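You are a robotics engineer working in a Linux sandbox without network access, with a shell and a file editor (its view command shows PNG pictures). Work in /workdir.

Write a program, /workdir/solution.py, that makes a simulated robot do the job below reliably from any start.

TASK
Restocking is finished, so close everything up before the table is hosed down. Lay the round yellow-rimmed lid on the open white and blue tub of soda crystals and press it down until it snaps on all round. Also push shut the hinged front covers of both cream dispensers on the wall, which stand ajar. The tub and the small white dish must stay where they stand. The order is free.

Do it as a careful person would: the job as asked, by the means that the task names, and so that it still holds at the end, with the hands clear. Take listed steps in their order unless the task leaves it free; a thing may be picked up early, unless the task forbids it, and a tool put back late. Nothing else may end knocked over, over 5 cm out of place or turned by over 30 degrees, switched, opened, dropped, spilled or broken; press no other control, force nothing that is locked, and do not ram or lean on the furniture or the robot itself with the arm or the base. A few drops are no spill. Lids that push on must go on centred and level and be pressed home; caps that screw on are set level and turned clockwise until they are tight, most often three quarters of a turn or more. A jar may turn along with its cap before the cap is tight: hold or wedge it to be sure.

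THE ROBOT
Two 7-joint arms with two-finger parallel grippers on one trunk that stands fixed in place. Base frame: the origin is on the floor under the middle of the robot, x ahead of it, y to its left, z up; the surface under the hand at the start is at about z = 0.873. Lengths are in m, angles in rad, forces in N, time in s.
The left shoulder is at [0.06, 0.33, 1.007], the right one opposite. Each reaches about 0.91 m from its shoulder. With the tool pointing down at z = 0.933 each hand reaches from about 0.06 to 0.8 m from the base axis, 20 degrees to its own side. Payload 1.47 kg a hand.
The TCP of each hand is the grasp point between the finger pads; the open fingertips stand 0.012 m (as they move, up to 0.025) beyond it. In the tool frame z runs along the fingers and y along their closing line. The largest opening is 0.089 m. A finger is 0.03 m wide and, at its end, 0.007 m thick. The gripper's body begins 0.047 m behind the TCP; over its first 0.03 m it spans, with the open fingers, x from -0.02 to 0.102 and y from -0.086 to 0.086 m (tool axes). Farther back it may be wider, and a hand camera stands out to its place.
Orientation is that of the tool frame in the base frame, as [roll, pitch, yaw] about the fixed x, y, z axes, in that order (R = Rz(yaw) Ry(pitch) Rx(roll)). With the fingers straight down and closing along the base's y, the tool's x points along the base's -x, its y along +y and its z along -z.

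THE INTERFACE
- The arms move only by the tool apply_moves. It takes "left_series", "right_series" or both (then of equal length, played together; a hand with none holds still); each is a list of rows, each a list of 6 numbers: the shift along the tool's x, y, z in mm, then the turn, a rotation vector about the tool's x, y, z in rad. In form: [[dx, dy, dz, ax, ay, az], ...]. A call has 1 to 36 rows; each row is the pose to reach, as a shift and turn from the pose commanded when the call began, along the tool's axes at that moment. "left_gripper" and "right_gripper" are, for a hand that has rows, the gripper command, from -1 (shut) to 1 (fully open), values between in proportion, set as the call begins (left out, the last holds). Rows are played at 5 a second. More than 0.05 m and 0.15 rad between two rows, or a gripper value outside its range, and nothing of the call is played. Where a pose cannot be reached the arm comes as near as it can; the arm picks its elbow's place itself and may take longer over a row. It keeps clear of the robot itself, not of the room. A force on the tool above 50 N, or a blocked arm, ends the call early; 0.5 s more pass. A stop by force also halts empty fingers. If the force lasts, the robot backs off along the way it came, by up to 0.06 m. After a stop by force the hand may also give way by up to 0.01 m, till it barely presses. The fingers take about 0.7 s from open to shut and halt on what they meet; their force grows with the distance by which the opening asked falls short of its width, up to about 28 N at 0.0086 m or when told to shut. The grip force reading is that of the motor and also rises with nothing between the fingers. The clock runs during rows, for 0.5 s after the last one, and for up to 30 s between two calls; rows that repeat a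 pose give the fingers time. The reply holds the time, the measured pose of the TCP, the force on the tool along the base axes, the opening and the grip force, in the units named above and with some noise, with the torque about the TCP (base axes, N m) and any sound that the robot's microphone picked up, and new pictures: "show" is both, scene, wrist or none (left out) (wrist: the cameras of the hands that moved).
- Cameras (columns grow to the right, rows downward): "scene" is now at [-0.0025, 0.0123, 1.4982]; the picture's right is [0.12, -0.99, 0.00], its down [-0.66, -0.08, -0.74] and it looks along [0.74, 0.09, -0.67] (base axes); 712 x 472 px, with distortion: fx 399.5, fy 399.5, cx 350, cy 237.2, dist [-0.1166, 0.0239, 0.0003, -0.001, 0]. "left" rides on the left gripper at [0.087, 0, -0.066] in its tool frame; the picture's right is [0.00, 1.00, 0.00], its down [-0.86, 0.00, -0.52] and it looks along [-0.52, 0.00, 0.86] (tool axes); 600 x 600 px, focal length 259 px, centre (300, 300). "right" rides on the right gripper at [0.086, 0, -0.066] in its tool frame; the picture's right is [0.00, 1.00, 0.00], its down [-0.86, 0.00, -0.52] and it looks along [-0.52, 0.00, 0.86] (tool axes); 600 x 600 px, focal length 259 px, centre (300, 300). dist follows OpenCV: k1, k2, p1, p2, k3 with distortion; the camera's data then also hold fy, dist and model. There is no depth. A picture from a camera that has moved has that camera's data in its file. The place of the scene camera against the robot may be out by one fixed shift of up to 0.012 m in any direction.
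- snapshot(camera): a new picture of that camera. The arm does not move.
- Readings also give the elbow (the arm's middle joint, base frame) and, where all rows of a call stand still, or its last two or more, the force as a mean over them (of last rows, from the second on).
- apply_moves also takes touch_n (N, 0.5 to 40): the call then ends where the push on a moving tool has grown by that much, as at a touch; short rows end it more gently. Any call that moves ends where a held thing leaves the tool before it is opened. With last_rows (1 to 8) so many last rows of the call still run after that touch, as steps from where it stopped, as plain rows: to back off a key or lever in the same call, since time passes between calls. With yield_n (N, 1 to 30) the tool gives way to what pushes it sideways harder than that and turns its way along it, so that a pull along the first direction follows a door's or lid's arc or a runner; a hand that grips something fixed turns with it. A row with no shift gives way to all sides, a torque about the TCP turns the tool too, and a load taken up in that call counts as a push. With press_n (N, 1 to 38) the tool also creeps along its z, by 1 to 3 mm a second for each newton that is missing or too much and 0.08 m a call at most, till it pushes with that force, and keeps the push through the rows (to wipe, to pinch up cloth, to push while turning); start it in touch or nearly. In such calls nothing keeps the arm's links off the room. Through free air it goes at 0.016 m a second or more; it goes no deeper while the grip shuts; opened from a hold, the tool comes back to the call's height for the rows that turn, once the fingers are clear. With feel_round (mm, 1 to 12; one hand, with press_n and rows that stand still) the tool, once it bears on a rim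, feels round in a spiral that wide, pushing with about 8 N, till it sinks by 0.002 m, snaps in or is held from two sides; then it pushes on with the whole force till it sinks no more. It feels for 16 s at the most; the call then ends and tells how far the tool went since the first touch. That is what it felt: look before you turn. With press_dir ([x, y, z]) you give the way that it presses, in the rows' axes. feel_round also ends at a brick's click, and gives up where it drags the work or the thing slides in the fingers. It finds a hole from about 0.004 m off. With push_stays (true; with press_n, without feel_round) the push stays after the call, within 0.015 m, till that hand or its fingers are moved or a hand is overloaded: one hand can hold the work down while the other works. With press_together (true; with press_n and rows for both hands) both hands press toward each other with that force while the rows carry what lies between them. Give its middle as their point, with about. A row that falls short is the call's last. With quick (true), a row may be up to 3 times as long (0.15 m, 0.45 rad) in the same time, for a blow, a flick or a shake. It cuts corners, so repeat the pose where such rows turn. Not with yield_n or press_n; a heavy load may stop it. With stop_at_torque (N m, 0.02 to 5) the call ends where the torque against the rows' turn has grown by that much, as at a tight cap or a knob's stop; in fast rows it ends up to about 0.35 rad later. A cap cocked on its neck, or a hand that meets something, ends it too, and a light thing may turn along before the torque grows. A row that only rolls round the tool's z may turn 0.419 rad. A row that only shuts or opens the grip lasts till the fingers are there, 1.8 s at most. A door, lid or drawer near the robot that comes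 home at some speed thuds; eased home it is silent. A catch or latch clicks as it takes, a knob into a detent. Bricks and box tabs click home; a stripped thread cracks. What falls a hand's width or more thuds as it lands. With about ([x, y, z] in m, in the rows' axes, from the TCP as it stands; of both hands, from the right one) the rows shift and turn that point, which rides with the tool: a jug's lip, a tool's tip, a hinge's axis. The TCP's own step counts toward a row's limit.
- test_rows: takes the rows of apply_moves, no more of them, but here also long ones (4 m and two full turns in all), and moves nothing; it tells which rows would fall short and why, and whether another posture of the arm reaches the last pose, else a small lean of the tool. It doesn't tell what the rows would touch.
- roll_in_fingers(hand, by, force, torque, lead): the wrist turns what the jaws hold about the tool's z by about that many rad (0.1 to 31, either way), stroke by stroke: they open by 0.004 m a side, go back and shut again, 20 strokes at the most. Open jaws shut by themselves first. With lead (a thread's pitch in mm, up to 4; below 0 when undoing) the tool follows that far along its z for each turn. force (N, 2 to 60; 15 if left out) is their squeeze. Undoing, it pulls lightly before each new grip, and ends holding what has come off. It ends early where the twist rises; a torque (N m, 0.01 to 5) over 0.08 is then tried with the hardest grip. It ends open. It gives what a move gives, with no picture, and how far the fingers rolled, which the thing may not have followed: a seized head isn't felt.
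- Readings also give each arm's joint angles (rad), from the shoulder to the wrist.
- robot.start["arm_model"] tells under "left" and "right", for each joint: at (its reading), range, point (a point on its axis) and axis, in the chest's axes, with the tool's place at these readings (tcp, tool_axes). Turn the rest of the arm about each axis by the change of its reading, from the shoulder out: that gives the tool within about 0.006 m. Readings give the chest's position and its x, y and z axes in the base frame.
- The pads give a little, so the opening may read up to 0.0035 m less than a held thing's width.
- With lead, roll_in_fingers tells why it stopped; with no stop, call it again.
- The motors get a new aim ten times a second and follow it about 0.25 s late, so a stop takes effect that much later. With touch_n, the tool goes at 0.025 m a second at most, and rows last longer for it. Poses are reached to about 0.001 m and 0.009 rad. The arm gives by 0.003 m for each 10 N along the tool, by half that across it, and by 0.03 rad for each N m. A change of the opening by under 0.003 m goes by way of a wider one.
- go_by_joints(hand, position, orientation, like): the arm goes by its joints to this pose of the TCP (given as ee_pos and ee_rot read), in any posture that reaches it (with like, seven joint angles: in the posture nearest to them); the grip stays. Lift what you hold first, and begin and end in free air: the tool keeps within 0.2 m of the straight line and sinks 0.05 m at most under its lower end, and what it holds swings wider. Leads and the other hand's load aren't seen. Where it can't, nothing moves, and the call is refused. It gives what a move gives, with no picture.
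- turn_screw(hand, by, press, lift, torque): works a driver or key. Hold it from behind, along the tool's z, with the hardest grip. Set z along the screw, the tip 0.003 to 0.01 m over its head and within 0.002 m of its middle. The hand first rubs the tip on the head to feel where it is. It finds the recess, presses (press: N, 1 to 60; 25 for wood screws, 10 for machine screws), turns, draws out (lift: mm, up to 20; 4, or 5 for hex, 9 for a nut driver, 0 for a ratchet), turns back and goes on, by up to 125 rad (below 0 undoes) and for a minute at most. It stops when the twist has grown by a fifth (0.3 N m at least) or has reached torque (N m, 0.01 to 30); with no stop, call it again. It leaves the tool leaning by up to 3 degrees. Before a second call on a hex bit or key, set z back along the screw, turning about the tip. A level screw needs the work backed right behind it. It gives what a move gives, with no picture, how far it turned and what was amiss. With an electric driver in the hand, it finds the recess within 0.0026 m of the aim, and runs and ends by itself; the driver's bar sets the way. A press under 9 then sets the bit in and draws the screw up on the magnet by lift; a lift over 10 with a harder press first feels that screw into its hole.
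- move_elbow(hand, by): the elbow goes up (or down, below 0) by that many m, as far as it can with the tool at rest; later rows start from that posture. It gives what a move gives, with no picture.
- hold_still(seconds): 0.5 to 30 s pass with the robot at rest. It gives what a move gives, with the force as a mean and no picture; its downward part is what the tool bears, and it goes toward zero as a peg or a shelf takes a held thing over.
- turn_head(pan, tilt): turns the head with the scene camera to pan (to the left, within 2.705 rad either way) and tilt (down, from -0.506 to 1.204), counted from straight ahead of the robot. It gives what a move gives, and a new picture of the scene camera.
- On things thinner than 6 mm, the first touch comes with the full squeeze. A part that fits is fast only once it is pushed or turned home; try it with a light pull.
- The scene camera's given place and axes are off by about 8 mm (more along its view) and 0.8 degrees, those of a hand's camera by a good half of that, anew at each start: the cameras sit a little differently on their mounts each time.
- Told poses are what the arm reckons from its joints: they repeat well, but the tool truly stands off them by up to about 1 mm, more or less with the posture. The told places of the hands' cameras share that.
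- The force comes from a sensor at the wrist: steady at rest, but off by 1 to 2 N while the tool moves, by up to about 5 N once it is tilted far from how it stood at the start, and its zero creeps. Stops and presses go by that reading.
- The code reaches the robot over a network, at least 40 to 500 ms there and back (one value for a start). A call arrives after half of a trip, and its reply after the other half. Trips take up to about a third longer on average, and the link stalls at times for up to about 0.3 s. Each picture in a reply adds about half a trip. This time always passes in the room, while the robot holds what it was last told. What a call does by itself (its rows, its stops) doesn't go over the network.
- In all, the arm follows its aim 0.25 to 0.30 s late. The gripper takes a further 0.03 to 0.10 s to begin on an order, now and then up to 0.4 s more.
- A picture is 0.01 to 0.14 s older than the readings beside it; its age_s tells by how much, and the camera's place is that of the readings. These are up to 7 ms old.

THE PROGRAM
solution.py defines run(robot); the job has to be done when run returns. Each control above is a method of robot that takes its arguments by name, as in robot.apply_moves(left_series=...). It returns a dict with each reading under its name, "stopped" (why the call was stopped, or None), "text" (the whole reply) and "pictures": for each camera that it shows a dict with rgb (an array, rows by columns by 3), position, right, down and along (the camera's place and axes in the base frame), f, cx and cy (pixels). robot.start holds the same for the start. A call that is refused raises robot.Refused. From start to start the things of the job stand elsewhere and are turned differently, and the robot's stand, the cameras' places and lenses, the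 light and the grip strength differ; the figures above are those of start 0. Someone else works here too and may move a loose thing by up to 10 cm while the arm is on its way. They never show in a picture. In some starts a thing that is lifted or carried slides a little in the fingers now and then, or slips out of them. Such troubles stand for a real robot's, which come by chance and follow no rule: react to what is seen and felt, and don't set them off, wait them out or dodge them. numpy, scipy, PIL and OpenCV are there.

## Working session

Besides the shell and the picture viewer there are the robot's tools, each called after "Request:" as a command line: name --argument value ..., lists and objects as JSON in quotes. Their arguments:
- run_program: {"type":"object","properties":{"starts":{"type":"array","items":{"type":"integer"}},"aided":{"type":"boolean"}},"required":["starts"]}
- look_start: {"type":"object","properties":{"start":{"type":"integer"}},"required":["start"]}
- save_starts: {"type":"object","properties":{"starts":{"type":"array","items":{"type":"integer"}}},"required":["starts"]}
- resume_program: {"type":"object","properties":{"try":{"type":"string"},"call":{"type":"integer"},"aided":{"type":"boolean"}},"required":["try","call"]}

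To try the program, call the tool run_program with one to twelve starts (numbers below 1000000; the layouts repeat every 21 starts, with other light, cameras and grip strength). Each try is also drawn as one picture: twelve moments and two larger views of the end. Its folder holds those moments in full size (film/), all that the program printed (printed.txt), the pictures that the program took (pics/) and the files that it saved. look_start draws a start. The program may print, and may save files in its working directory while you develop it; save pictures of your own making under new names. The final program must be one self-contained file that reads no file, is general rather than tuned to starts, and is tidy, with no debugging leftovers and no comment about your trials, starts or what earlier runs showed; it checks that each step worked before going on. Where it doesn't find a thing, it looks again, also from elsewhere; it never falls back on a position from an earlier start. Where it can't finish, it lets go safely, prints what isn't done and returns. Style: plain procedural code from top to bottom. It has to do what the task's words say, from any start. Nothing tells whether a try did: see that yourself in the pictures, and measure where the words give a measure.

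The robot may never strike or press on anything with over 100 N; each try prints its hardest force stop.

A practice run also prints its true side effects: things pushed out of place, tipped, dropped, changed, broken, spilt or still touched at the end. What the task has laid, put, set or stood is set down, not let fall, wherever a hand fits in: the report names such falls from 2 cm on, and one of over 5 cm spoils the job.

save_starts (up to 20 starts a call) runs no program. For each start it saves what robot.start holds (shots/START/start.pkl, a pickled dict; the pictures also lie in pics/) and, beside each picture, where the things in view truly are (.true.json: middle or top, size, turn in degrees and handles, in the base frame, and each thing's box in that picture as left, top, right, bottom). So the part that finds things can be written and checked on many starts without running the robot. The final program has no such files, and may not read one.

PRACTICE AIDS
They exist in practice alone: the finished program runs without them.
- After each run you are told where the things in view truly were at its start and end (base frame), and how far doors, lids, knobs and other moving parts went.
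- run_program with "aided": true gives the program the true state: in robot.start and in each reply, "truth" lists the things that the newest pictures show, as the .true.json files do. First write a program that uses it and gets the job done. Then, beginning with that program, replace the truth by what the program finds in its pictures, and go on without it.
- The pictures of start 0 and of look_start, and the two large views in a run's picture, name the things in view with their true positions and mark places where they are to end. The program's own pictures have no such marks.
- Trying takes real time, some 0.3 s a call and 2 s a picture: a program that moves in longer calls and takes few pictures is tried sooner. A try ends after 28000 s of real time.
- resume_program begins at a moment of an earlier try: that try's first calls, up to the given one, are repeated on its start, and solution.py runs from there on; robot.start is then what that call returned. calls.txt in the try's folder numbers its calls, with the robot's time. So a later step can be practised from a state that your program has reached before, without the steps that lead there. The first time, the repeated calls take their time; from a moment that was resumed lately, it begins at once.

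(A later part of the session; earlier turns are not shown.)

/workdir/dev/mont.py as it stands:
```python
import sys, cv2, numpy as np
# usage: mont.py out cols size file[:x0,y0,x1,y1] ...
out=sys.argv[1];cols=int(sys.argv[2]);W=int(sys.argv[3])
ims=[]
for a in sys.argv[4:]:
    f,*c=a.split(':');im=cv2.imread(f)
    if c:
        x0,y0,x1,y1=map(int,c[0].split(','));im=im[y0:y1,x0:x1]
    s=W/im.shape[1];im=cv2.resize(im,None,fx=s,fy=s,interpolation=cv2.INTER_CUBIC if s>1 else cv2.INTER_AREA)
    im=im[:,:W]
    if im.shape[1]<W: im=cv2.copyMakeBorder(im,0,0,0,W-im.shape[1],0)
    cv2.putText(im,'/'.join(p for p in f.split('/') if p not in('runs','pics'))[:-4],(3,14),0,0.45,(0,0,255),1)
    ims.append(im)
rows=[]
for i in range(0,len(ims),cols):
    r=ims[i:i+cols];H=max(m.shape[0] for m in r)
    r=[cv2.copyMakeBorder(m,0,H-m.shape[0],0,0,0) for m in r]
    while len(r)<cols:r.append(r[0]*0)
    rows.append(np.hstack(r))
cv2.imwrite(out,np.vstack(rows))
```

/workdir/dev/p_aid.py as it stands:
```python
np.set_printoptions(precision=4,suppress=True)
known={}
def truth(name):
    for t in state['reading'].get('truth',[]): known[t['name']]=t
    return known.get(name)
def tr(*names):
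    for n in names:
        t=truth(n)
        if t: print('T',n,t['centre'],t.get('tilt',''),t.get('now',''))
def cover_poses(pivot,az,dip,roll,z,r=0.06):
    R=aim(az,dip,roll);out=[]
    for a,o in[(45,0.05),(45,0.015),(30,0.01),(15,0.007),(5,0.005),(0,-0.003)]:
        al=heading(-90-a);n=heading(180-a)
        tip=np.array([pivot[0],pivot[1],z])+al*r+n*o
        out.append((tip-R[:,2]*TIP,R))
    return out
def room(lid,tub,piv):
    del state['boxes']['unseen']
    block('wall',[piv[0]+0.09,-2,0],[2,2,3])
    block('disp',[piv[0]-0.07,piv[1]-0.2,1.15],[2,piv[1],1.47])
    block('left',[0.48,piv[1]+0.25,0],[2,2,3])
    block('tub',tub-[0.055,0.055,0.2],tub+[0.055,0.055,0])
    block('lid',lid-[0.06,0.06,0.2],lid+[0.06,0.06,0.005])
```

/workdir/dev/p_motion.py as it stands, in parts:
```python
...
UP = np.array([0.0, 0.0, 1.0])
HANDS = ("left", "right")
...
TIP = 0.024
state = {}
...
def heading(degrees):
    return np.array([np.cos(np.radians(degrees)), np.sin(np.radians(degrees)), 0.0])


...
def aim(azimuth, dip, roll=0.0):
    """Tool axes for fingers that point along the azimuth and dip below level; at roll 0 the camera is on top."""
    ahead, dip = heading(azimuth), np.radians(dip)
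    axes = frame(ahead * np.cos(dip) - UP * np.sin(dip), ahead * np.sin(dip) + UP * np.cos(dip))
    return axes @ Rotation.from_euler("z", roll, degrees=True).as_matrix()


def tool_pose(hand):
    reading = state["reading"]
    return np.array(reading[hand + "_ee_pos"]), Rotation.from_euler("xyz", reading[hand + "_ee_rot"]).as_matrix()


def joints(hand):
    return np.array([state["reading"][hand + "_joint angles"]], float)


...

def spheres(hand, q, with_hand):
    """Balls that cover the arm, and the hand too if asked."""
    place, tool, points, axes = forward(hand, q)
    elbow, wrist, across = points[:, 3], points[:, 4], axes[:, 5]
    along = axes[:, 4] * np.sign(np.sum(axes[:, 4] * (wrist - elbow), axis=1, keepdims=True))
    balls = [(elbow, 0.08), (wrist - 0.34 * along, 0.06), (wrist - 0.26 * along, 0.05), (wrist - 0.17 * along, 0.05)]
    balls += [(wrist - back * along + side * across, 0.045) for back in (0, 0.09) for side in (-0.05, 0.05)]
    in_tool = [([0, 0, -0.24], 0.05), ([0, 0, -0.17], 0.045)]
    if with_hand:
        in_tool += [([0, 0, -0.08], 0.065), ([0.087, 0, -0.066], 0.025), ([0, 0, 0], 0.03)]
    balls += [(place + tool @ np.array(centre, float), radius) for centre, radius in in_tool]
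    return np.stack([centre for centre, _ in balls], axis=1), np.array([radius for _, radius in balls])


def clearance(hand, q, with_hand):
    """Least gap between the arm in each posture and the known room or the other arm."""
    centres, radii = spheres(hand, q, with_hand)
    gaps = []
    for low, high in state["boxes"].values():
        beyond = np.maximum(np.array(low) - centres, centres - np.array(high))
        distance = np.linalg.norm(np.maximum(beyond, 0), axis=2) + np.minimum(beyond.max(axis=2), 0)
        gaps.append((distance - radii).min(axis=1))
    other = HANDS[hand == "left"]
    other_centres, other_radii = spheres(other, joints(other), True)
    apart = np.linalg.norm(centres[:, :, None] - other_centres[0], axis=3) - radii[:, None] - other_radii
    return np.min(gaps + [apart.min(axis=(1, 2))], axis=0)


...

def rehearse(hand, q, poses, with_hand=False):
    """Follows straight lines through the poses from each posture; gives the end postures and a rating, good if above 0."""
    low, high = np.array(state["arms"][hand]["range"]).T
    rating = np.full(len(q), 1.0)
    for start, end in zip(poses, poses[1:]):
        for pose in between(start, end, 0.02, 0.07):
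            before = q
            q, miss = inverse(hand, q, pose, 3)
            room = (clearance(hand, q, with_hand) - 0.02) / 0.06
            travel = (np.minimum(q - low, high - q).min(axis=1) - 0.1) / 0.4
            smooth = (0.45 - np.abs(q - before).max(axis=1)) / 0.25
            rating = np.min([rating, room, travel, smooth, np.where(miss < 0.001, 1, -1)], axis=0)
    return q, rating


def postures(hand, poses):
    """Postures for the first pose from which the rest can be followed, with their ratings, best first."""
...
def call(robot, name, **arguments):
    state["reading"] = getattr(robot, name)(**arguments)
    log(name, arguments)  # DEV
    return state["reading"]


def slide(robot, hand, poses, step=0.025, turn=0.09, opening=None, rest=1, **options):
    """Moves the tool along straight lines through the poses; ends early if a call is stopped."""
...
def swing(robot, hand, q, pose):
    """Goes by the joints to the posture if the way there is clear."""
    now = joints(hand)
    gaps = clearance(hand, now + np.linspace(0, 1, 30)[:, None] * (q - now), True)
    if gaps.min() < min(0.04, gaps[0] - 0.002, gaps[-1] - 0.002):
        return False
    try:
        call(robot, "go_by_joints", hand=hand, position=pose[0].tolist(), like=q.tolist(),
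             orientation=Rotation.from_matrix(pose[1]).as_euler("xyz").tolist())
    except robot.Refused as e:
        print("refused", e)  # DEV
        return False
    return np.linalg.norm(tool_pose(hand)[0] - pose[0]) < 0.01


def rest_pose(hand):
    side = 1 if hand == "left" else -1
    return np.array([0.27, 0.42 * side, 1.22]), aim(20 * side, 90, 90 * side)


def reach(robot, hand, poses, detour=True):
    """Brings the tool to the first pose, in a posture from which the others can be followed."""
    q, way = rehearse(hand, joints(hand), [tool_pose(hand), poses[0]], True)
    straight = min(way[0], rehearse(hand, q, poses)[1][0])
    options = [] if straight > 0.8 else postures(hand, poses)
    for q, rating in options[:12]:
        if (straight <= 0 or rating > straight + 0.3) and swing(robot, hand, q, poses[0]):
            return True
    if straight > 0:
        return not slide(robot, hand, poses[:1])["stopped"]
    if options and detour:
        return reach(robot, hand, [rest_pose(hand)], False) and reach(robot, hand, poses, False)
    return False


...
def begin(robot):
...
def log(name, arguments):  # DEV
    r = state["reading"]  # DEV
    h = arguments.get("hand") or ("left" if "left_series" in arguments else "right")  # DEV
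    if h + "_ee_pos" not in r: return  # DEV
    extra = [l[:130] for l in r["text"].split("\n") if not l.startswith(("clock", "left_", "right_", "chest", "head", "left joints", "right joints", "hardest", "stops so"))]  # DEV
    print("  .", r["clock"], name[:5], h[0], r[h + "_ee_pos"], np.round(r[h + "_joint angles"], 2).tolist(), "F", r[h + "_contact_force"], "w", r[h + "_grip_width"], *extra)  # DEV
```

View /workdir/dev/a.png

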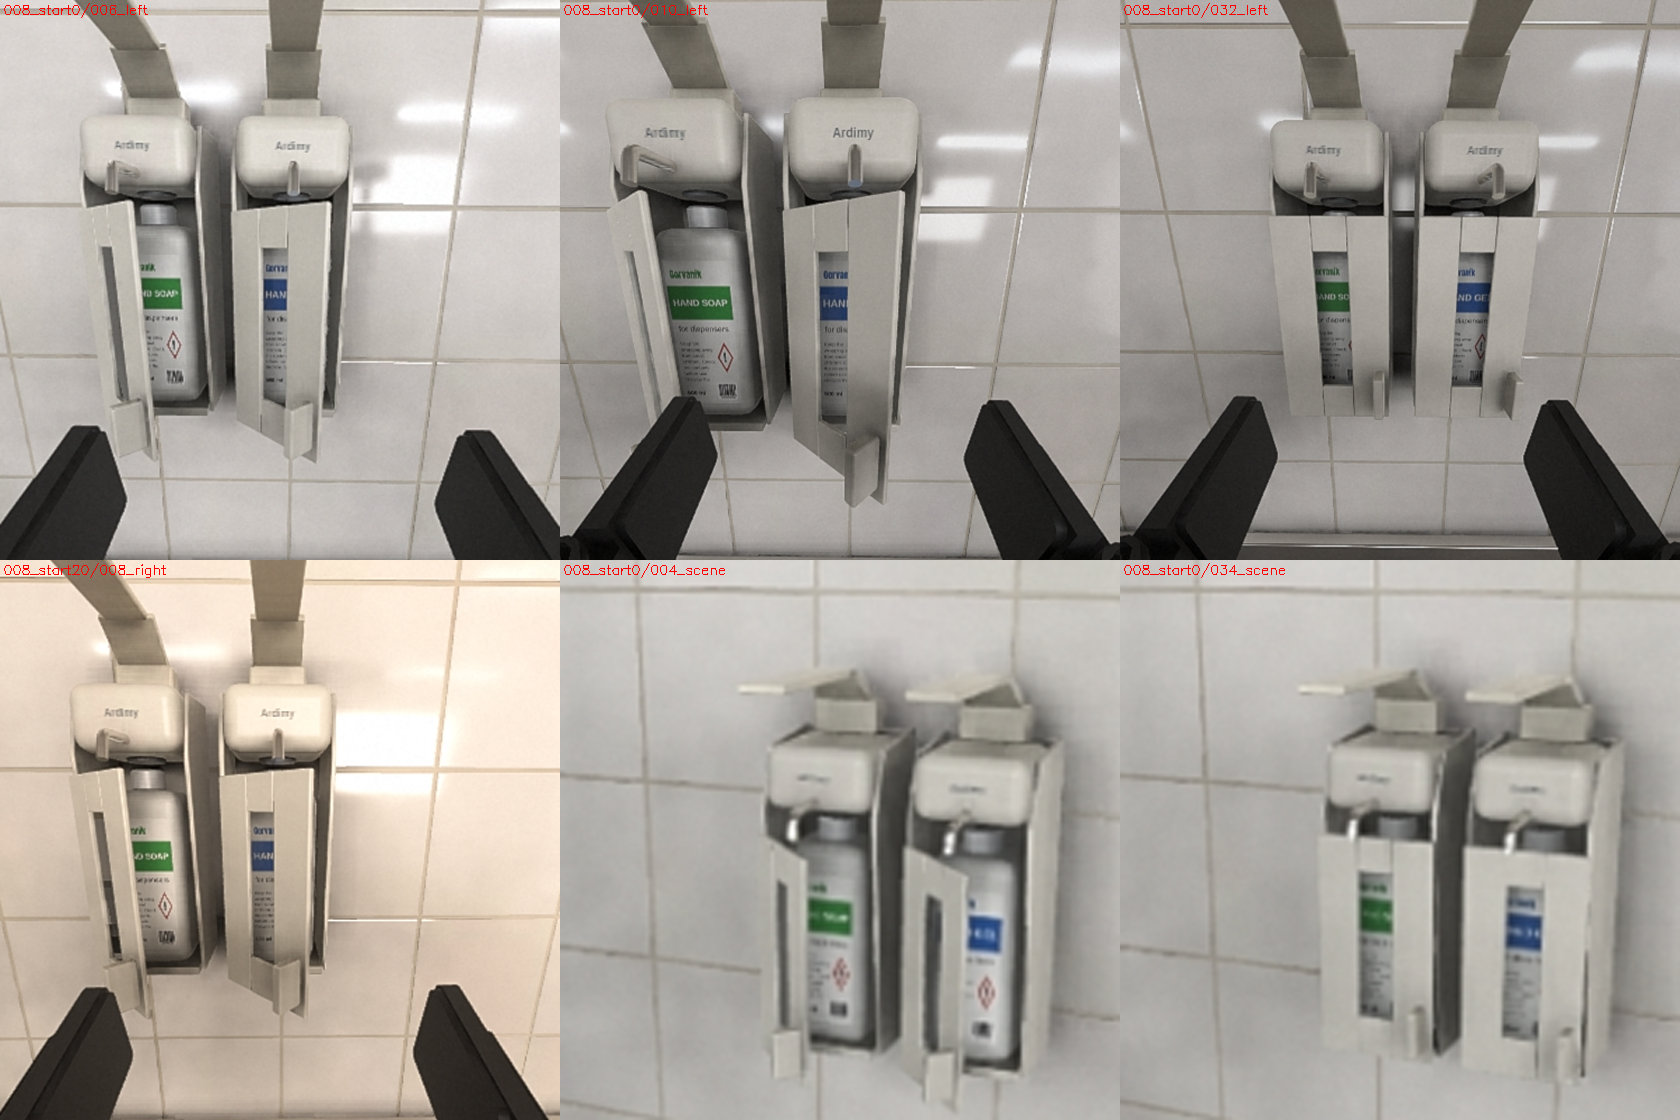

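```bash
cd /workdir; python3 - <<'E'
s=open('dev/p_motion.py').read()
s=s.replace('''def spheres(hand, q, with_hand):
    """Balls that cover the arm, and the hand too if asked."""''','''def spheres(hand, q):
    """Balls that cover the arm; the last three cover the hand."""''')
s=s.replace('''    in_tool = [([0, 0, -0.24], 0.05), ([0, 0, -0.17], 0.045)]
    if with_hand:
        in_tool += [([0, 0, -0.08], 0.065), ([0.087, 0, -0.066], 0.025), ([0, 0, 0], 0.03)]
''','''    in_tool = [([0, 0, -0.24], 0.05), ([0, 0, -0.17], 0.045),
               ([0, 0, -0.08], 0.065), ([0.087, 0, -0.066], 0.025), ([0, 0, 0], 0.03)]
''')
s=s.replace('''def clearance(hand, q, with_hand):
    """Least gap between the arm in each posture and the known room or the other arm."""
    centres, radii = spheres(hand, q, with_hand)
    gaps = []
    for low, high in state["boxes"].values():
        beyond = np.maximum(np.array(low) - centres, centres - np.array(high))''','''def clearance(hand, q, near=()):
    """Least gap from the arm to the room and the other arm; the hand itself may come to the things named in near."""
    centres, radii = spheres(hand, q)
    gaps = []
    for name, (low, high) in state["boxes"].items():
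        beyond = np.maximum(low - centres, centres - high)''')
s=s.replace("gaps.append((distance - radii).min(axis=1))","gaps.append((distance - radii)[:, :-3 if name in near else None].min(axis=1))")
s=s.replace("spheres(other, joints(other), True)","spheres(other, joints(other))")
s=s.replace("def rehearse(hand, q, poses, with_hand=False):","def rehearse(hand, q, poses):")
s=s.replace("clearance(hand, q, with_hand) - 0.02","clearance(hand, q, start[2:] + end[2:]) - 0.02")
s=s.replace("(q - now), True)","(q - now))")
s=s.replace("[tool_pose(hand), poses[0]], True)","[tool_pose(hand), poses[0]])")
s=s.replace('''    print("  .", r["clock"]''','''    out("  .", r["clock"]''')
s=s.replace('''print("refused", e)''','''out("refused", e)''')
s+='''def out(*a):  # DEV
    with open("log.txt", "a") as f: print(*a, file=f)  # DEV
'''
open('dev/p_motion.py','w').write(s)
E
cat dev/p_motion.py dev/p_aid.py > solution.py; cat >> solution.py <<'E'
def pick_poses(lid,az,roll):
    u=heading(az);R=aim(az,22,roll);n=aim(az,22)[:,0]
    p=lid-u*0.059-UP*0.0045+R[:,2]*(0.010-TIP)+n*0.0075
    N=('table','lid')
    return [(p-u*0.04+UP*0.12,R),(p-u*0.03,R,*N),(p,R,*N),(p+UP*0.03,aim(az,10,roll),*N),(p+UP*0.11,aim(az,5,roll),*N)]
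def place_poses(tub,az,roll,off=np.array([0,0,0.0726])):
    R=aim(az,10,roll);p=tub+UP*0.0095-R@off;u=heading(az)
    return [(p+UP*0.04,R,'tub'),(p,R,'tub'),(p-u*0.03,R,'tub'),(p-u*0.08+UP*0.1,R,'tub')]
def rep(tag,h='right'):
    call_=state['reading'];p,R=tool_pose(h)
    l=truth('lid');t=truth('soda crystals tub');d=truth('ramekin')
    out(tag,'t',call_['clock'],'lid',l and (l['centre'],l['tilt']),'inhand',l and (R.T@(np.array(l['centre'])-p)),'tub',t and t['centre'],'dish',d and d['centre'],'w',call_[h+'_grip_width'])
def run(robot):
    begin(robot)
    rep('start')
    for h in HANDS: reach(robot,h,[rest_pose(h)])
    pv=np.array(truth('soap dispenser cover')['pivot'])
    call(robot,'turn_head',pan=float(np.arctan2(pv[1]-0.2,0.45)),tilt=0.8);rep('head')
    T=lambda:np.array(truth('soda crystals tub')['centre'][:2]+[0.98])
    L=lambda:np.array(truth('lid')['centre'][:2]+[0.9135])
    room(L(),T(),pv);h='right'
    for az,az2 in[(90,90),(90,75),(90,60),(75,75),(75,60),(105,90),(105,105)]:
        P=pick_poses(L(),az,90)+place_poses(T(),az2,90)
        o=postures(h,P);out(az,az2,len(o),o[:1])
        if o and o[0][1]>0.5:break
    out('reach',reach(robot,h,P));rep('above')
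    slide(robot,h,P[:1],opening=0.022,show='both');rep('above')
    P=pick_poses(L(),az,90)
    slide(robot,h,P[:2],step=0.015,show='wrist');rep('pre')
    P=pick_poses(L(),az,90)
    slide(robot,h,P[1:2],step=0.015);rep('pre')
    slide(robot,h,P[2:3],step=0.005);rep('in')
    slide(robot,h,P[2:3],opening=0,rest=3);rep('shut')
    slide(robot,h,P[3:4],step=0.005);rep('lift1')
    slide(robot,h,P[4:5],step=0.01,show='wrist');rep('lift2')
    for k in range(2):
        Q=place_poses(T(),az2,90)
        slide(robot,h,Q[:1],step=0.015,show='wrist');rep('over')
    p,R=tool_pose(h);off=R.T@(np.array(truth('lid')['centre'])-p)
    if np.linalg.norm(off)>0.1: print('LOST');return
    Q=place_poses(T(),az2,90,off)
    slide(robot,h,Q[1:2],step=0.005);rep('down')
    slide(robot,h,[(Q[1][0]+UP*0.002,Q[1][1])],opening=0.015,rest=3);rep('open')
    slide(robot,h,[(Q[2][0]+UP*0.002,Q[2][1])],step=0.003,show='wrist');rep('out')
    slide(robot,h,Q[3:],show='wrist');rep('away')
E
```

```text
(no output)
```

Request:
run_program --starts '[2,3,4,5,6,7,8,9,10,11,12,13]' --aided true

```text
start 2: the program ran to its end; ended at 46 s after 17 calls; force stops 0; side effects: none; picture: runs/009_start2/film.png
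truly, at the start (base frame, m): sanitiser dispenser cover middle [0.825, 0.352, 1.247], turned to 45.0 degrees (shut 0.0, open 110.0); soda crystals tub middle [0.524, 0.42, 0.927], turned 7.0 degrees; soap dispenser cover middle [0.825, 0.462, 1.247], turned to 45.0 degrees (shut 0.0, open 110.0); lid middle [0.37, 0.2, 0.914], turned -90.0 degrees; ramekin middle [0.37, 0.2, 0.894], turned -90.0 degrees
truly, at the end (base frame, m): sanitiser dispenser cover middle [0.825, 0.352, 1.247], turned to 45.0 degrees (shut 0.0, open 110.0); soda crystals tub middle [0.524, 0.42, 0.927], turned 7.0 degrees; soap dispenser cover middle [0.825, 0.462, 1.247], turned to 45.0 degrees (shut 0.0, open 110.0); lid middle [0.525, 0.416, 0.983], turned -90.0 degrees; ramekin middle [0.37, 0.2, 0.894], turned -90.0 degrees; hand gel bottle middle [0.903, 0.342, 1.259], turned -90.0 degrees; hand soap bottle middle [0.903, 0.452, 1.259], turned -90.0 degrees
truly, parts that move: sanitiser dispenser cover turns from 0 (shut) to 110 (open) degrees: 45 at the start, 45 to 45 on the way, 45 at the end; soap dispenser cover turns from 0 (shut) to 110 (open) degrees: 45 at the start, 45 to 45 on the way, 45 at the end

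start 3: the program ran to its end; ended at 43 s after 17 calls; force stops 0; side effects: none; picture: runs/009_start3/film.png
truly, at the start (base frame, m): sanitiser dispenser cover middle [0.825, 0.352, 1.247], turned to 45.0 degrees (shut 0.0, open 110.0); soda crystals tub middle [0.511, 0.409, 0.927], turned -86.0 degrees; soap dispenser cover middle [0.825, 0.462, 1.247], turned to 45.0 degrees (shut 0.0, open 110.0); lid middle [0.37, 0.2, 0.914], turned -90.0 degrees
truly, at the end (base frame, m): sanitiser dispenser cover middle [0.825, 0.352, 1.247], turned to 45.0 degrees (shut 0.0, open 110.0); soda crystals tub middle [0.511, 0.409, 0.927], turned -86.0 degrees; soap dispenser cover middle [0.825, 0.462, 1.247], turned to 45.0 degrees (shut 0.0, open 110.0); lid middle [0.511, 0.409, 0.98], turned -91.0 degrees; ramekin middle [0.37, 0.2, 0.894], turned -90.0 degrees; hand gel bottle middle [0.903, 0.342, 1.259], turned -90.0 degrees
truly, parts that move: sanitiser dispenser cover turns from 0 (shut) to 110 (open) degrees: 45 at the start, 45 to 45 on the way, 45 at the end; soap dispenser cover turns from 0 (shut) to 110 (open) degrees: 45 at the start, 45 to 45 on the way, 45 at the end

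start 4: the program ran to its end; ended at 50 s after 17 calls; force stops 0; side effects: none; picture: runs/009_start4/film.png
truly, at the start (base frame, m): sanitiser dispenser cover middle [0.825, 0.302, 1.247], turned to 45.0 degrees (shut 0.0, open 110.0); soda crystals tub middle [0.329, 0.446, 0.927], turned 170.0 degrees; soap dispenser cover middle [0.825, 0.412, 1.247], turned to 45.0 degrees (shut 0.0, open 110.0); lid middle [0.37, 0.15, 0.914], turned -90.0 degrees
truly, at the end (base frame, m): sanitiser dispenser cover middle [0.825, 0.302, 1.247], turned to 45.0 degrees (shut 0.0, open 110.0); soda crystals tub middle [0.329, 0.446, 0.927], turned 170.0 degrees; soap dispenser cover middle [0.825, 0.412, 1.247], turned to 45.0 degrees (shut 0.0, open 110.0); lid middle [0.33, 0.444, 0.983], turned -91.0 degrees; ramekin middle [0.37, 0.15, 0.894], turned -90.0 degrees
truly, parts that move: sanitiser dispenser cover turns from 0 (shut) to 110 (open) degrees: 45 at the start, 45 to 45 on the way, 45 at the end; soap dispenser cover turns from 0 (shut) to 110 (open) degrees: 45 at the start, 45 to 45 on the way, 45 at the end

start 5: the program ran to its end; ended at 48 s after 17 calls; force stops 0; side effects: none; picture: runs/009_start5/film.png
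truly, at the start (base frame, m): sanitiser dispenser cover middle [0.825, -0.198, 1.247], turned to 45.0 degrees (shut 0.0, open 110.0); soda crystals tub middle [0.407, -0.045, 0.927], turned -1.0 degrees; soap dispenser cover middle [0.825, -0.088, 1.247], turned to 45.0 degrees (shut 0.0, open 110.0); swing spout middle [0.57, 0.283, 1.192], turned to 0.0 degrees (shut -50.0, open 50.0); lid middle [0.37, -0.35, 0.914], turned -90.0 degrees
truly, at the end (base frame, m): sanitiser dispenser cover middle [0.825, -0.198, 1.247], turned to 45.0 degrees (shut 0.0, open 110.0); soda crystals tub middle [0.407, -0.045, 0.927], turned -1.0 degrees; soap dispenser cover middle [0.825, -0.088, 1.247], turned to 45.0 degrees (shut 0.0, open 110.0); lid middle [0.407, -0.045, 0.98], turned -90.0 degrees; ramekin middle [0.37, -0.35, 0.894], turned -90.0 degrees; swing spout middle [0.57, 0.283, 1.192], turned to 0.0 degrees (shut -50.0, open 50.0); spray gun middle [0.626, 0.283, 1.42], turned to -0.0 degrees (shut 0.0, open 24.0); spout tap middle [0.669, 0.283, 1.085], turned to 0.0 degrees (shut 0.0, open 90.0)
truly, parts that move: sanitiser dispenser cover turns from 0 (shut) to 110 (open) degrees: 45 at the start, 45 to 45 on the way, 45 at the end; soap dispenser cover turns from 0 (shut) to 110 (open) degrees: 45 at the start, 45 to 45 on the way, 45 at the end; swing spout turns from -50 (shut) to 50 (open) degrees: 0 at the start, 0 to 0 on the way, 0 at the end; spout tap turns from 0 (shut) to 90 (open) degrees: 0 at the start, 0 to 0 on the way, 0 at the end; spray gun turns from 0 (shut) to 24 (open) degrees: -0 at the start, -0 to -0 on the way, -0 at the end

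start 6: the program ran to its end; ended at 46 s after 17 calls; force stops 0; side effects: none; picture: runs/009_start6/film.png
truly, at the start (base frame, m): sanitiser dispenser cover middle [0.825, 0.302, 1.247], turned to 45.0 degrees (shut 0.0, open 110.0); soda crystals tub middle [0.419, 0.38, 0.927], turned -158.0 degrees; soap dispenser cover middle [0.825, 0.412, 1.247], turned to 45.0 degrees (shut 0.0, open 110.0); lid middle [0.37, 0.15, 0.914], turned -90.0 degrees
truly, at the end (base frame, m): sanitiser dispenser cover middle [0.825, 0.302, 1.247], turned to 45.0 degrees (shut 0.0, open 110.0); soda crystals tub middle [0.419, 0.38, 0.927], turned -158.0 degrees; soap dispenser cover middle [0.825, 0.412, 1.247], turned to 45.0 degrees (shut 0.0, open 110.0); lid middle [0.419, 0.38, 0.98], turned -91.0 degrees; ramekin middle [0.37, 0.15, 0.894], turned -90.0 degrees
truly, parts that move: sanitiser dispenser cover turns from 0 (shut) to 110 (open) degrees: 45 at the start, 45 to 45 on the way, 45 at the end; soap dispenser cover turns from 0 (shut) to 110 (open) degrees: 45 at the start, 45 to 45 on the way, 45 at the end

start 7: the program ran to its end; ended at 47 s after 17 calls; force stops 0; side effects: none; picture: runs/009_start7/film.png
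truly, at the start (base frame, m): sanitiser dispenser cover middle [0.825, 0.302, 1.247], turned to 45.0 degrees (shut 0.0, open 110.0); soda crystals tub middle [0.613, 0.253, 0.927], turned -139.0 degrees; soap dispenser cover middle [0.825, 0.412, 1.247], turned to 45.0 degrees (shut 0.0, open 110.0); lid middle [0.37, 0.15, 0.914], turned -90.0 degrees
truly, at the end (base frame, m): sanitiser dispenser cover middle [0.825, 0.302, 1.247], turned to 45.0 degrees (shut 0.0, open 110.0); soda crystals tub middle [0.613, 0.253, 0.927], turned -139.0 degrees; soap dispenser cover middle [0.825, 0.412, 1.247], turned to 45.0 degrees (shut 0.0, open 110.0); lid middle [0.613, 0.253, 0.98], turned -91.0 degrees; ramekin middle [0.37, 0.15, 0.894], turned -90.0 degrees; hand gel bottle middle [0.903, 0.292, 1.259], turned -90.0 degrees; hand soap bottle middle [0.903, 0.402, 1.259], turned -90.0 degrees
truly, parts that move: sanitiser dispenser cover turns from 0 (shut) to 110 (open) degrees: 45 at the start, 45 to 45 on the way, 45 at the end; soap dispenser cover turns from 0 (shut) to 110 (open) degrees: 45 at the start, 45 to 45 on the way, 45 at the end

start 8: the program ran to its end; ended at 47 s after 17 calls; force stops 0; side effects: none; picture: runs/009_start8/film.png
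truly, at the start (base frame, m): sanitiser dispenser cover middle [0.825, 0.302, 1.247], turned to 45.0 degrees (shut 0.0, open 110.0); soda crystals tub middle [0.616, 0.253, 0.927], turned -112.0 degrees; soap dispenser cover middle [0.825, 0.412, 1.247], turned to 45.0 degrees (shut 0.0, open 110.0); lid middle [0.37, 0.15, 0.914], turned -90.0 degrees
truly, at the end (base frame, m): sanitiser dispenser cover middle [0.825, 0.302, 1.247], turned to 45.0 degrees (shut 0.0, open 110.0); soda crystals tub middle [0.616, 0.253, 0.927], turned -112.0 degrees; soap dispenser cover middle [0.825, 0.412, 1.247], turned to 45.0 degrees (shut 0.0, open 110.0); lid middle [0.616, 0.253, 0.98], turned -91.0 degrees; ramekin middle [0.37, 0.149, 0.894], turned -90.0 degrees; hand gel bottle middle [0.903, 0.292, 1.259], turned -90.0 degrees; hand soap bottle middle [0.903, 0.402, 1.259], turned -90.0 degrees
truly, parts that move: sanitiser dispenser cover turns from 0 (shut) to 110 (open) degrees: 45 at the start, 45 to 45 on the way, 45 at the end; soap dispenser cover turns from 0 (shut) to 110 (open) degrees: 45 at the start, 45 to 45 on the way, 45 at the end

start 9: the program ran to its end; ended at 50 s after 17 calls; force stops 0; side effects: none; picture: runs/009_start9/film.png
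truly, at the start (base frame, m): sanitiser dispenser cover middle [0.825, -0.098, 1.247], turned to 45.0 degrees (shut 0.0, open 110.0); soda crystals tub middle [0.472, 0.057, 0.927], turned 45.0 degrees; soap dispenser cover middle [0.825, 0.012, 1.247], turned to 45.0 degrees (shut 0.0, open 110.0); lid middle [0.37, -0.25, 0.914], turned -90.0 degrees; swing spout middle [0.57, 0.383, 1.192], turned to 0.0 degrees (shut -50.0, open 50.0); ramekin middle [0.37, -0.25, 0.894], turned -90.0 degrees
truly, at the end (base frame, m): sanitiser dispenser cover middle [0.825, -0.098, 1.247], turned to 45.0 degrees (shut 0.0, open 110.0); soda crystals tub middle [0.472, 0.057, 0.927], turned 45.0 degrees; soap dispenser cover middle [0.825, 0.012, 1.247], turned to 45.0 degrees (shut 0.0, open 110.0); lid middle [0.472, 0.057, 0.98], turned -90.0 degrees; ramekin middle [0.37, -0.25, 0.894], turned -90.0 degrees; swing spout middle [0.57, 0.383, 1.192], turned to 0.0 degrees (shut -50.0, open 50.0); spray gun middle [0.626, 0.383, 1.42], turned to -0.0 degrees (shut 0.0, open 24.0); spout tap middle [0.669, 0.383, 1.085], turned to 0.0 degrees (shut 0.0, open 90.0)
truly, parts that move: sanitiser dispenser cover turns from 0 (shut) to 110 (open) degrees: 45 at the start, 45 to 45 on the way, 45 at the end; soap dispenser cover turns from 0 (shut) to 110 (open) degrees: 45 at the start, 45 to 45 on the way, 45 at the end; swing spout turns from -50 (shut) to 50 (open) degrees: 0 at the start, 0 to 0 on the way, 0 at the end; spray gun turns from 0 (shut) to 24 (open) degrees: -0 at the start, -0 to -0 on the way, -0 at the end; spout tap turns from 0 (shut) to 90 (open) degrees: 0 at the start, 0 to 0 on the way, 0 at the end

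start 10: the program ran to its end; ended at 46 s after 17 calls; force stops 0; side effects: none; picture: runs/009_start10/film.png
truly, at the start (base frame, m): sanitiser dispenser cover middle [0.825, -0.098, 1.247], turned to 45.0 degrees (shut 0.0, open 110.0); soda crystals tub middle [0.503, -0.104, 0.927], turned -62.0 degrees; soap dispenser cover middle [0.825, 0.012, 1.247], turned to 45.0 degrees (shut 0.0, open 110.0); swing spout middle [0.57, 0.383, 1.192], turned to 0.0 degrees (shut -50.0, open 50.0); lid middle [0.37, -0.25, 0.914], turned -90.0 degrees; spray gun middle [0.626, 0.383, 1.42], turned to -0.0 degrees (shut 0.0, open 24.0)
truly, at the end (base frame, m): sanitiser dispenser cover middle [0.825, -0.098, 1.247], turned to 45.0 degrees (shut 0.0, open 110.0); soda crystals tub middle [0.503, -0.104, 0.927], turned -62.0 degrees; soap dispenser cover middle [0.825, 0.012, 1.247], turned to 45.0 degrees (shut 0.0, open 110.0); lid middle [0.503, -0.11, 0.984], turned -90.0 degrees; ramekin middle [0.37, -0.25, 0.894], turned -90.0 degrees; swing spout middle [0.57, 0.383, 1.192], turned to 0.0 degrees (shut -50.0, open 50.0); spray gun middle [0.626, 0.383, 1.42], turned to -0.0 degrees (shut 0.0, open 24.0); spout tap middle [0.669, 0.383, 1.085], turned to 0.0 degrees (shut 0.0, open 90.0)
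truly, parts that move: sanitiser dispenser cover turns from 0 (shut) to 110 (open) degrees: 45 at the start, 45 to 45 on the way, 45 at the end; soap dispenser cover turns from 0 (shut) to 110 (open) degrees: 45 at the start, 45 to 45 on the way, 45 at the end; swing spout turns from -50 (shut) to 50 (open) degrees: 0 at the start, 0 to 0 on the way, 0 at the end; spray gun turns from 0 (shut) to 24 (open) degrees: -0 at the start, -0 to -0 on the way, -0 at the end; spout tap turns from 0 (shut) to 90 (open) degrees: 0 at the start, 0 to 0 on the way, 0 at the end

start 11: the program ran to its end; ended at 50 s after 17 calls; force stops 0; side effects: none; picture: runs/009_start11/film.png
truly, at the start (base frame, m): sanitiser dispenser cover middle [0.825, -0.198, 1.247], turned to 45.0 degrees (shut 0.0, open 110.0); soda crystals tub middle [0.53, -0.222, 0.927], turned 173.0 degrees; soap dispenser cover middle [0.825, -0.088, 1.247], turned to 45.0 degrees (shut 0.0, open 110.0); swing spout middle [0.57, 0.283, 1.192], turned to 0.0 degrees (shut -50.0, open 50.0); lid middle [0.37, -0.35, 0.914], turned -90.0 degrees; spray gun middle [0.626, 0.283, 1.42], turned to -0.0 degrees (shut 0.0, open 24.0); ramekin middle [0.37, -0.35, 0.894], turned -90.0 degrees
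truly, at the end (base frame, m): sanitiser dispenser cover middle [0.825, -0.198, 1.247], turned to 45.0 degrees (shut 0.0, open 110.0); soda crystals tub middle [0.53, -0.222, 0.927], turned 173.0 degrees; soap dispenser cover middle [0.825, -0.088, 1.247], turned to 45.0 degrees (shut 0.0, open 110.0); lid middle [0.529, -0.225, 0.983], turned -90.0 degrees; ramekin middle [0.37, -0.35, 0.894], turned -90.0 degrees; swing spout middle [0.57, 0.283, 1.192], turned to 0.0 degrees (shut -50.0, open 50.0); spray gun middle [0.626, 0.283, 1.42], turned to -0.0 degrees (shut 0.0, open 24.0); hand gel bottle middle [0.903, -0.208, 1.259], turned -90.0 degrees; spout tap middle [0.669, 0.283, 1.085], turned to 0.0 degrees (shut 0.0, open 90.0)
truly, parts that move: sanitiser dispenser cover turns from 0 (shut) to 110 (open) degrees: 45 at the start, 45 to 45 on the way, 45 at the end; soap dispenser cover turns from 0 (shut) to 110 (open) degrees: 45 at the start, 45 to 45 on the way, 45 at the end; swing spout turns from -50 (shut) to 50 (open) degrees: 0 at the start, 0 to 0 on the way, 0 at the end; spray gun turns from 0 (shut) to 24 (open) degrees: -0 at the start, -0 to -0 on the way, -0 at the end; spout tap turns from 0 (shut) to 90 (open) degrees: 0 at the start, 0 to 0 on the way, 0 at the end

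start 12: the program ran to its end; ended at 52 s after 17 calls; force stops 0; side effects: none; picture: runs/009_start12/film.png
truly, at the start (base frame, m): sanitiser dispenser cover middle [0.825, 0.302, 1.247], turned to 45.0 degrees (shut 0.0, open 110.0); soda crystals tub middle [0.313, 0.45, 0.927], turned 9.0 degrees; soap dispenser cover middle [0.825, 0.412, 1.247], turned to 45.0 degrees (shut 0.0, open 110.0); lid middle [0.37, 0.15, 0.914], turned -90.0 degrees
truly, at the end (base frame, m): sanitiser dispenser cover middle [0.825, 0.302, 1.247], turned to 45.0 degrees (shut 0.0, open 110.0); soda crystals tub middle [0.313, 0.45, 0.927], turned 9.0 degrees; soap dispenser cover middle [0.825, 0.412, 1.247], turned to 45.0 degrees (shut 0.0, open 110.0); lid middle [0.313, 0.448, 0.984], turned -90.0 degrees; ramekin middle [0.37, 0.15, 0.894], turned -90.0 degrees
truly, parts that move: sanitiser dispenser cover turns from 0 (shut) to 110 (open) degrees: 45 at the start, 45 to 45 on the way, 45 at the end; soap dispenser cover turns from 0 (shut) to 110 (open) degrees: 45 at the start, 45 to 45 on the way, 45 at the end

start 13: the program ran to its end; ended at 45 s after 17 calls; force stops 0; side effects: none; picture: runs/009_start13/film.png
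truly, at the start (base frame, m): sanitiser dispenser cover middle [0.825, -0.198, 1.247], turned to 45.0 degrees (shut 0.0, open 110.0); soda crystals tub middle [0.399, -0.17, 0.927], turned -151.0 degrees; soap dispenser cover middle [0.825, -0.088, 1.247], turned to 45.0 degrees (shut 0.0, open 110.0); swing spout middle [0.57, 0.283, 1.192], turned to 0.0 degrees (shut -50.0, open 50.0); spray gun middle [0.626, 0.283, 1.42], turned to -0.0 degrees (shut 0.0, open 24.0)
truly, at the end (base frame, m): sanitiser dispenser cover middle [0.825, -0.198, 1.247], turned to 45.0 degrees (shut 0.0, open 110.0); soda crystals tub middle [0.399, -0.17, 0.927], turned -151.0 degrees; soap dispenser cover middle [0.825, -0.088, 1.247], turned to 45.0 degrees (shut 0.0, open 110.0); lid middle [0.399, -0.17, 0.98], turned -89.0 degrees; ramekin middle [0.37, -0.35, 0.894], turned -90.0 degrees; swing spout middle [0.57, 0.283, 1.192], turned to 0.0 degrees (shut -50.0, open 50.0); spray gun middle [0.626, 0.283, 1.42], turned to -0.0 degrees (shut 0.0, open 24.0); spout tap middle [0.669, 0.283, 1.085], turned to 0.0 degrees (shut 0.0, open 90.0)
truly, parts that move: sanitiser dispenser cover turns from 0 (shut) to 110 (open) degrees: 45 at the start, 45 to 45 on the way, 45 at the end; soap dispenser cover turns from 0 (shut) to 110 (open) degrees: 45 at the start, 45 to 45 on the way, 45 at the end; swing spout turns from -50 (shut) to 50 (open) degrees: 0 at the start, 0 to 0 on the way, 0 at the end; spray gun turns from 0 (shut) to 24 (open) degrees: -0 at the start, -0 to -0 on the way, -0 at the end; spout tap turns from 0 (shut) to 90 (open) degrees: 0 at the start, 0 to 0 on the way, 0 at the end
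```

```bash
cd /workdir; ls runs/009_start2; for s in 2 3 4 5 6 7 8 9 10 11 12 13; do echo -n "$s: "; grep -E '^(lift1|lift2|over|down|open|out) ' runs/009_start$s/log.txt | sed -E 's/.*inhand \[([^]]*)\].*/\1/' | tr -s ' ' | tr '\n' '|'; echo; done; cut -c1-200 runs/009_start10/log.txt | tail -12
```

```text
calls.txt
film
film.png
log.txt
pics
printed.txt
solution.py
2: -0.0004 -0.0004 0.0723|-0.0001 -0. 0.072 |-0.0001 -0.0003 0.0727|-0.0006 -0.0001 0.0718|-0.0003 -0.0007 0.0724| 0.0008 -0.0032 0.0709|0.0003 0.0035 0.0991|
3:  0.0007 -0.0016 0.0721| 0.0002 -0.0023 0.072 |-0.0002 -0.0028 0.0715| 0.0002 -0.0022 0.072 |-0.0005 -0.0026 0.072 | 0. -0.0005 0.0733|0.0004 0.0032 0.1039|
4: 0.0004 0.0005 0.0714|0.0009 0.0009 0.0717|-0.0002 0.0011 0.0718|-0.0001 0.001 0.072 | 0.0004 -0.0004 0.0711| 0.0002 -0.0005 0.0715|0.0005 0.0043 0.1008|
5: 0.0002 0.0003 0.0718|-0.001 -0.0003 0.0722|-0.0008 0.0007 0.0717|-0.0008 0.0006 0.0719|-0.0004 -0.0006 0.0723|-0.0009 0.0037 0.0735|-0.0006 0.0069 0.1037|
6: -0.0001 0.0003 0.072 |0.0004 0.0007 0.0717|0.0001 0.0014 0.0719|-0.0004 0.0011 0.0723| 0.0001 -0.001 0.0721|-0.0001 0.0018 0.0734|0.0002 0.007 0.1035|
7: 0.0007 0.0011 0.0721|0.0013 0.0008 0.0718|0.0023 0.0042 0.0747|0.0013 0.0039 0.0743|0.0016 0.0012 0.0742|0.0018 0.005 0.0767|0.0005 0.011 0.1064|
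8: 0.0012 0.0039 0.0722|0.0014 0.0041 0.0721|0.0011 0.0029 0.072 |0.0018 0.0027 0.0726| 0.0013 -0.0005 0.0721|0.0019 0.004 0.0743|0.0019 0.0083 0.1043|
9: -0.0001 0.0008 0.0719|0. 0.0008 0.0716|0.0001 0.002 0.0709|0.0001 0.002 0.0707|0.0001 0.0013 0.0709|-0.0004 0.0047 0.0721|-0.0006 0.0078 0.1027|
10:  0.0003 -0.0006 0.072 |-0. -0.0004 0.0725|-0.0003 0.0005 0.0728|-0.0002 0. 0.0728|-0.0002 -0.0011 0.0727|-0.0004 -0.002 0.0726|-0.0001 0.0033 0.0974|
11: 0.0004 0.0003 0.0723|-0.0003 0.0002 0.0718|-0.0001 0. 0.0721|0.0003 0.0007 0.0719| 0.0001 -0.0008 0.0722| 0.0004 -0.0005 0.0721|-0.0009 0.0035 0.0987|
12: -0.0004 0.0001 0.0725|-0.0002 0.0004 0.0727|-0.0005 0.0002 0.073 |-0. 0. 0.0722|-0.0005 -0.0005 0.0723|-0.0001 -0.0016 0.0716|0.0004 0.0018 0.1008|
13:  0.0008 -0.0011 0.0727| 0.0004 -0. 0.0724|0.0004 0. 0.0724| 0.0003 -0.0003 0.0725| 0.0011 -0.0008 0.0724|0.0003 0.0017 0.0739|0.0005 0.0051 0.1036|
  . 35.2 apply r [0.5033, -0.1756, 1.0424] [0.39, 0.12, -0.62, 2.16, 1.34, 1.67, -0.72] F [-4.0, 2.5, -3.4] w 0.0096
over t 35.2 lid ([0.503, -0.104, 1.029], 10) inhand [-0.0003  0.0005  0.0728] tub [0.503, -0.104, 0.927] dish [0.37, -0.25, 0.894] w 0.0096
  . 36.5 apply r [0.5032, -0.1758, 1.0423] [0.39, 0.12, -0.62, 2.16, 1.35, 1.68, -0.73] F [-3.8, 2.4, -3.4] w 0.0096
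over t 36.5 lid ([0.503, -0.104, 1.03], 10) inhand [-0.0002  0.      0.0728] tub [0.503, -0.104, 0.927] dish [0.37, -0.25, 0.894] w 0.0096
  . 39.3 apply r [0.5031, -0.1759, 1.0039] [0.37, 0.21, -0.61, 2.18, 1.38, 1.69, -0.83] F [-4.8, 1.9, 0.5] w 0.0096
down t 39.3 lid ([0.503, -0.104, 0.993], 8) inhand [-0.0002 -0.0011  0.0727] tub [0.503, -0.104, 0.927] dish [0.37, -0.25, 0.894] w 0.0096
  . 40.9 apply r [0.5034, -0.1757, 1.0024] [0.37, 0.2, -0.61, 2.18, 1.36, 1.68, -0.82] F [-3.9, 2.3, -3.1] w 0.0148
open t 40.9 lid ([0.503, -0.104, 0.991], 6) inhand [-0.0004 -0.002   0.0726] tub [0.503, -0.104, 0.927] dish [0.37, -0.25, 0.894] w 0.0148
  . 44.0 apply r [0.5029, -0.2053, 1.0045] [0.36, 0.24, -0.68, 2.15, 1.34, 1.76, -0.84] F [-3.9, 2.4, -2.9] w 0.0148
out t 44.0 lid ([0.503, -0.11, 0.984], 6) inhand [-0.0001  0.0033  0.0974] tub [0.503, -0.104, 0.927] dish [0.37, -0.25, 0.894] w 0.0148
  . 46.1 apply r [0.5036, -0.2562, 1.1016] [0.29, 0.12, -0.73, 2.0, 1.26, 1.88, -0.63] F [-4.0, 2.4, -3.3] w 0.0148
away t 46.1 lid ([0.503, -0.11, 0.984], 6) inhand [-0.0002  0.0905  0.1644] tub [0.503, -0.104, 0.927] dish [0.37, -0.25, 0.894] w 0.0148
```

```bash
cd /workdir; A=(); for s in 7 10 4; do F=($(ls runs/009_start$s/pics/*_right.png)); A+=(${F[1]} ${F[2]} ${F[5]} ${F[7]}); done; python3 dev/mont.py dev/a.png 4 420 ${A[@]}
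```

```text
(no output)
```

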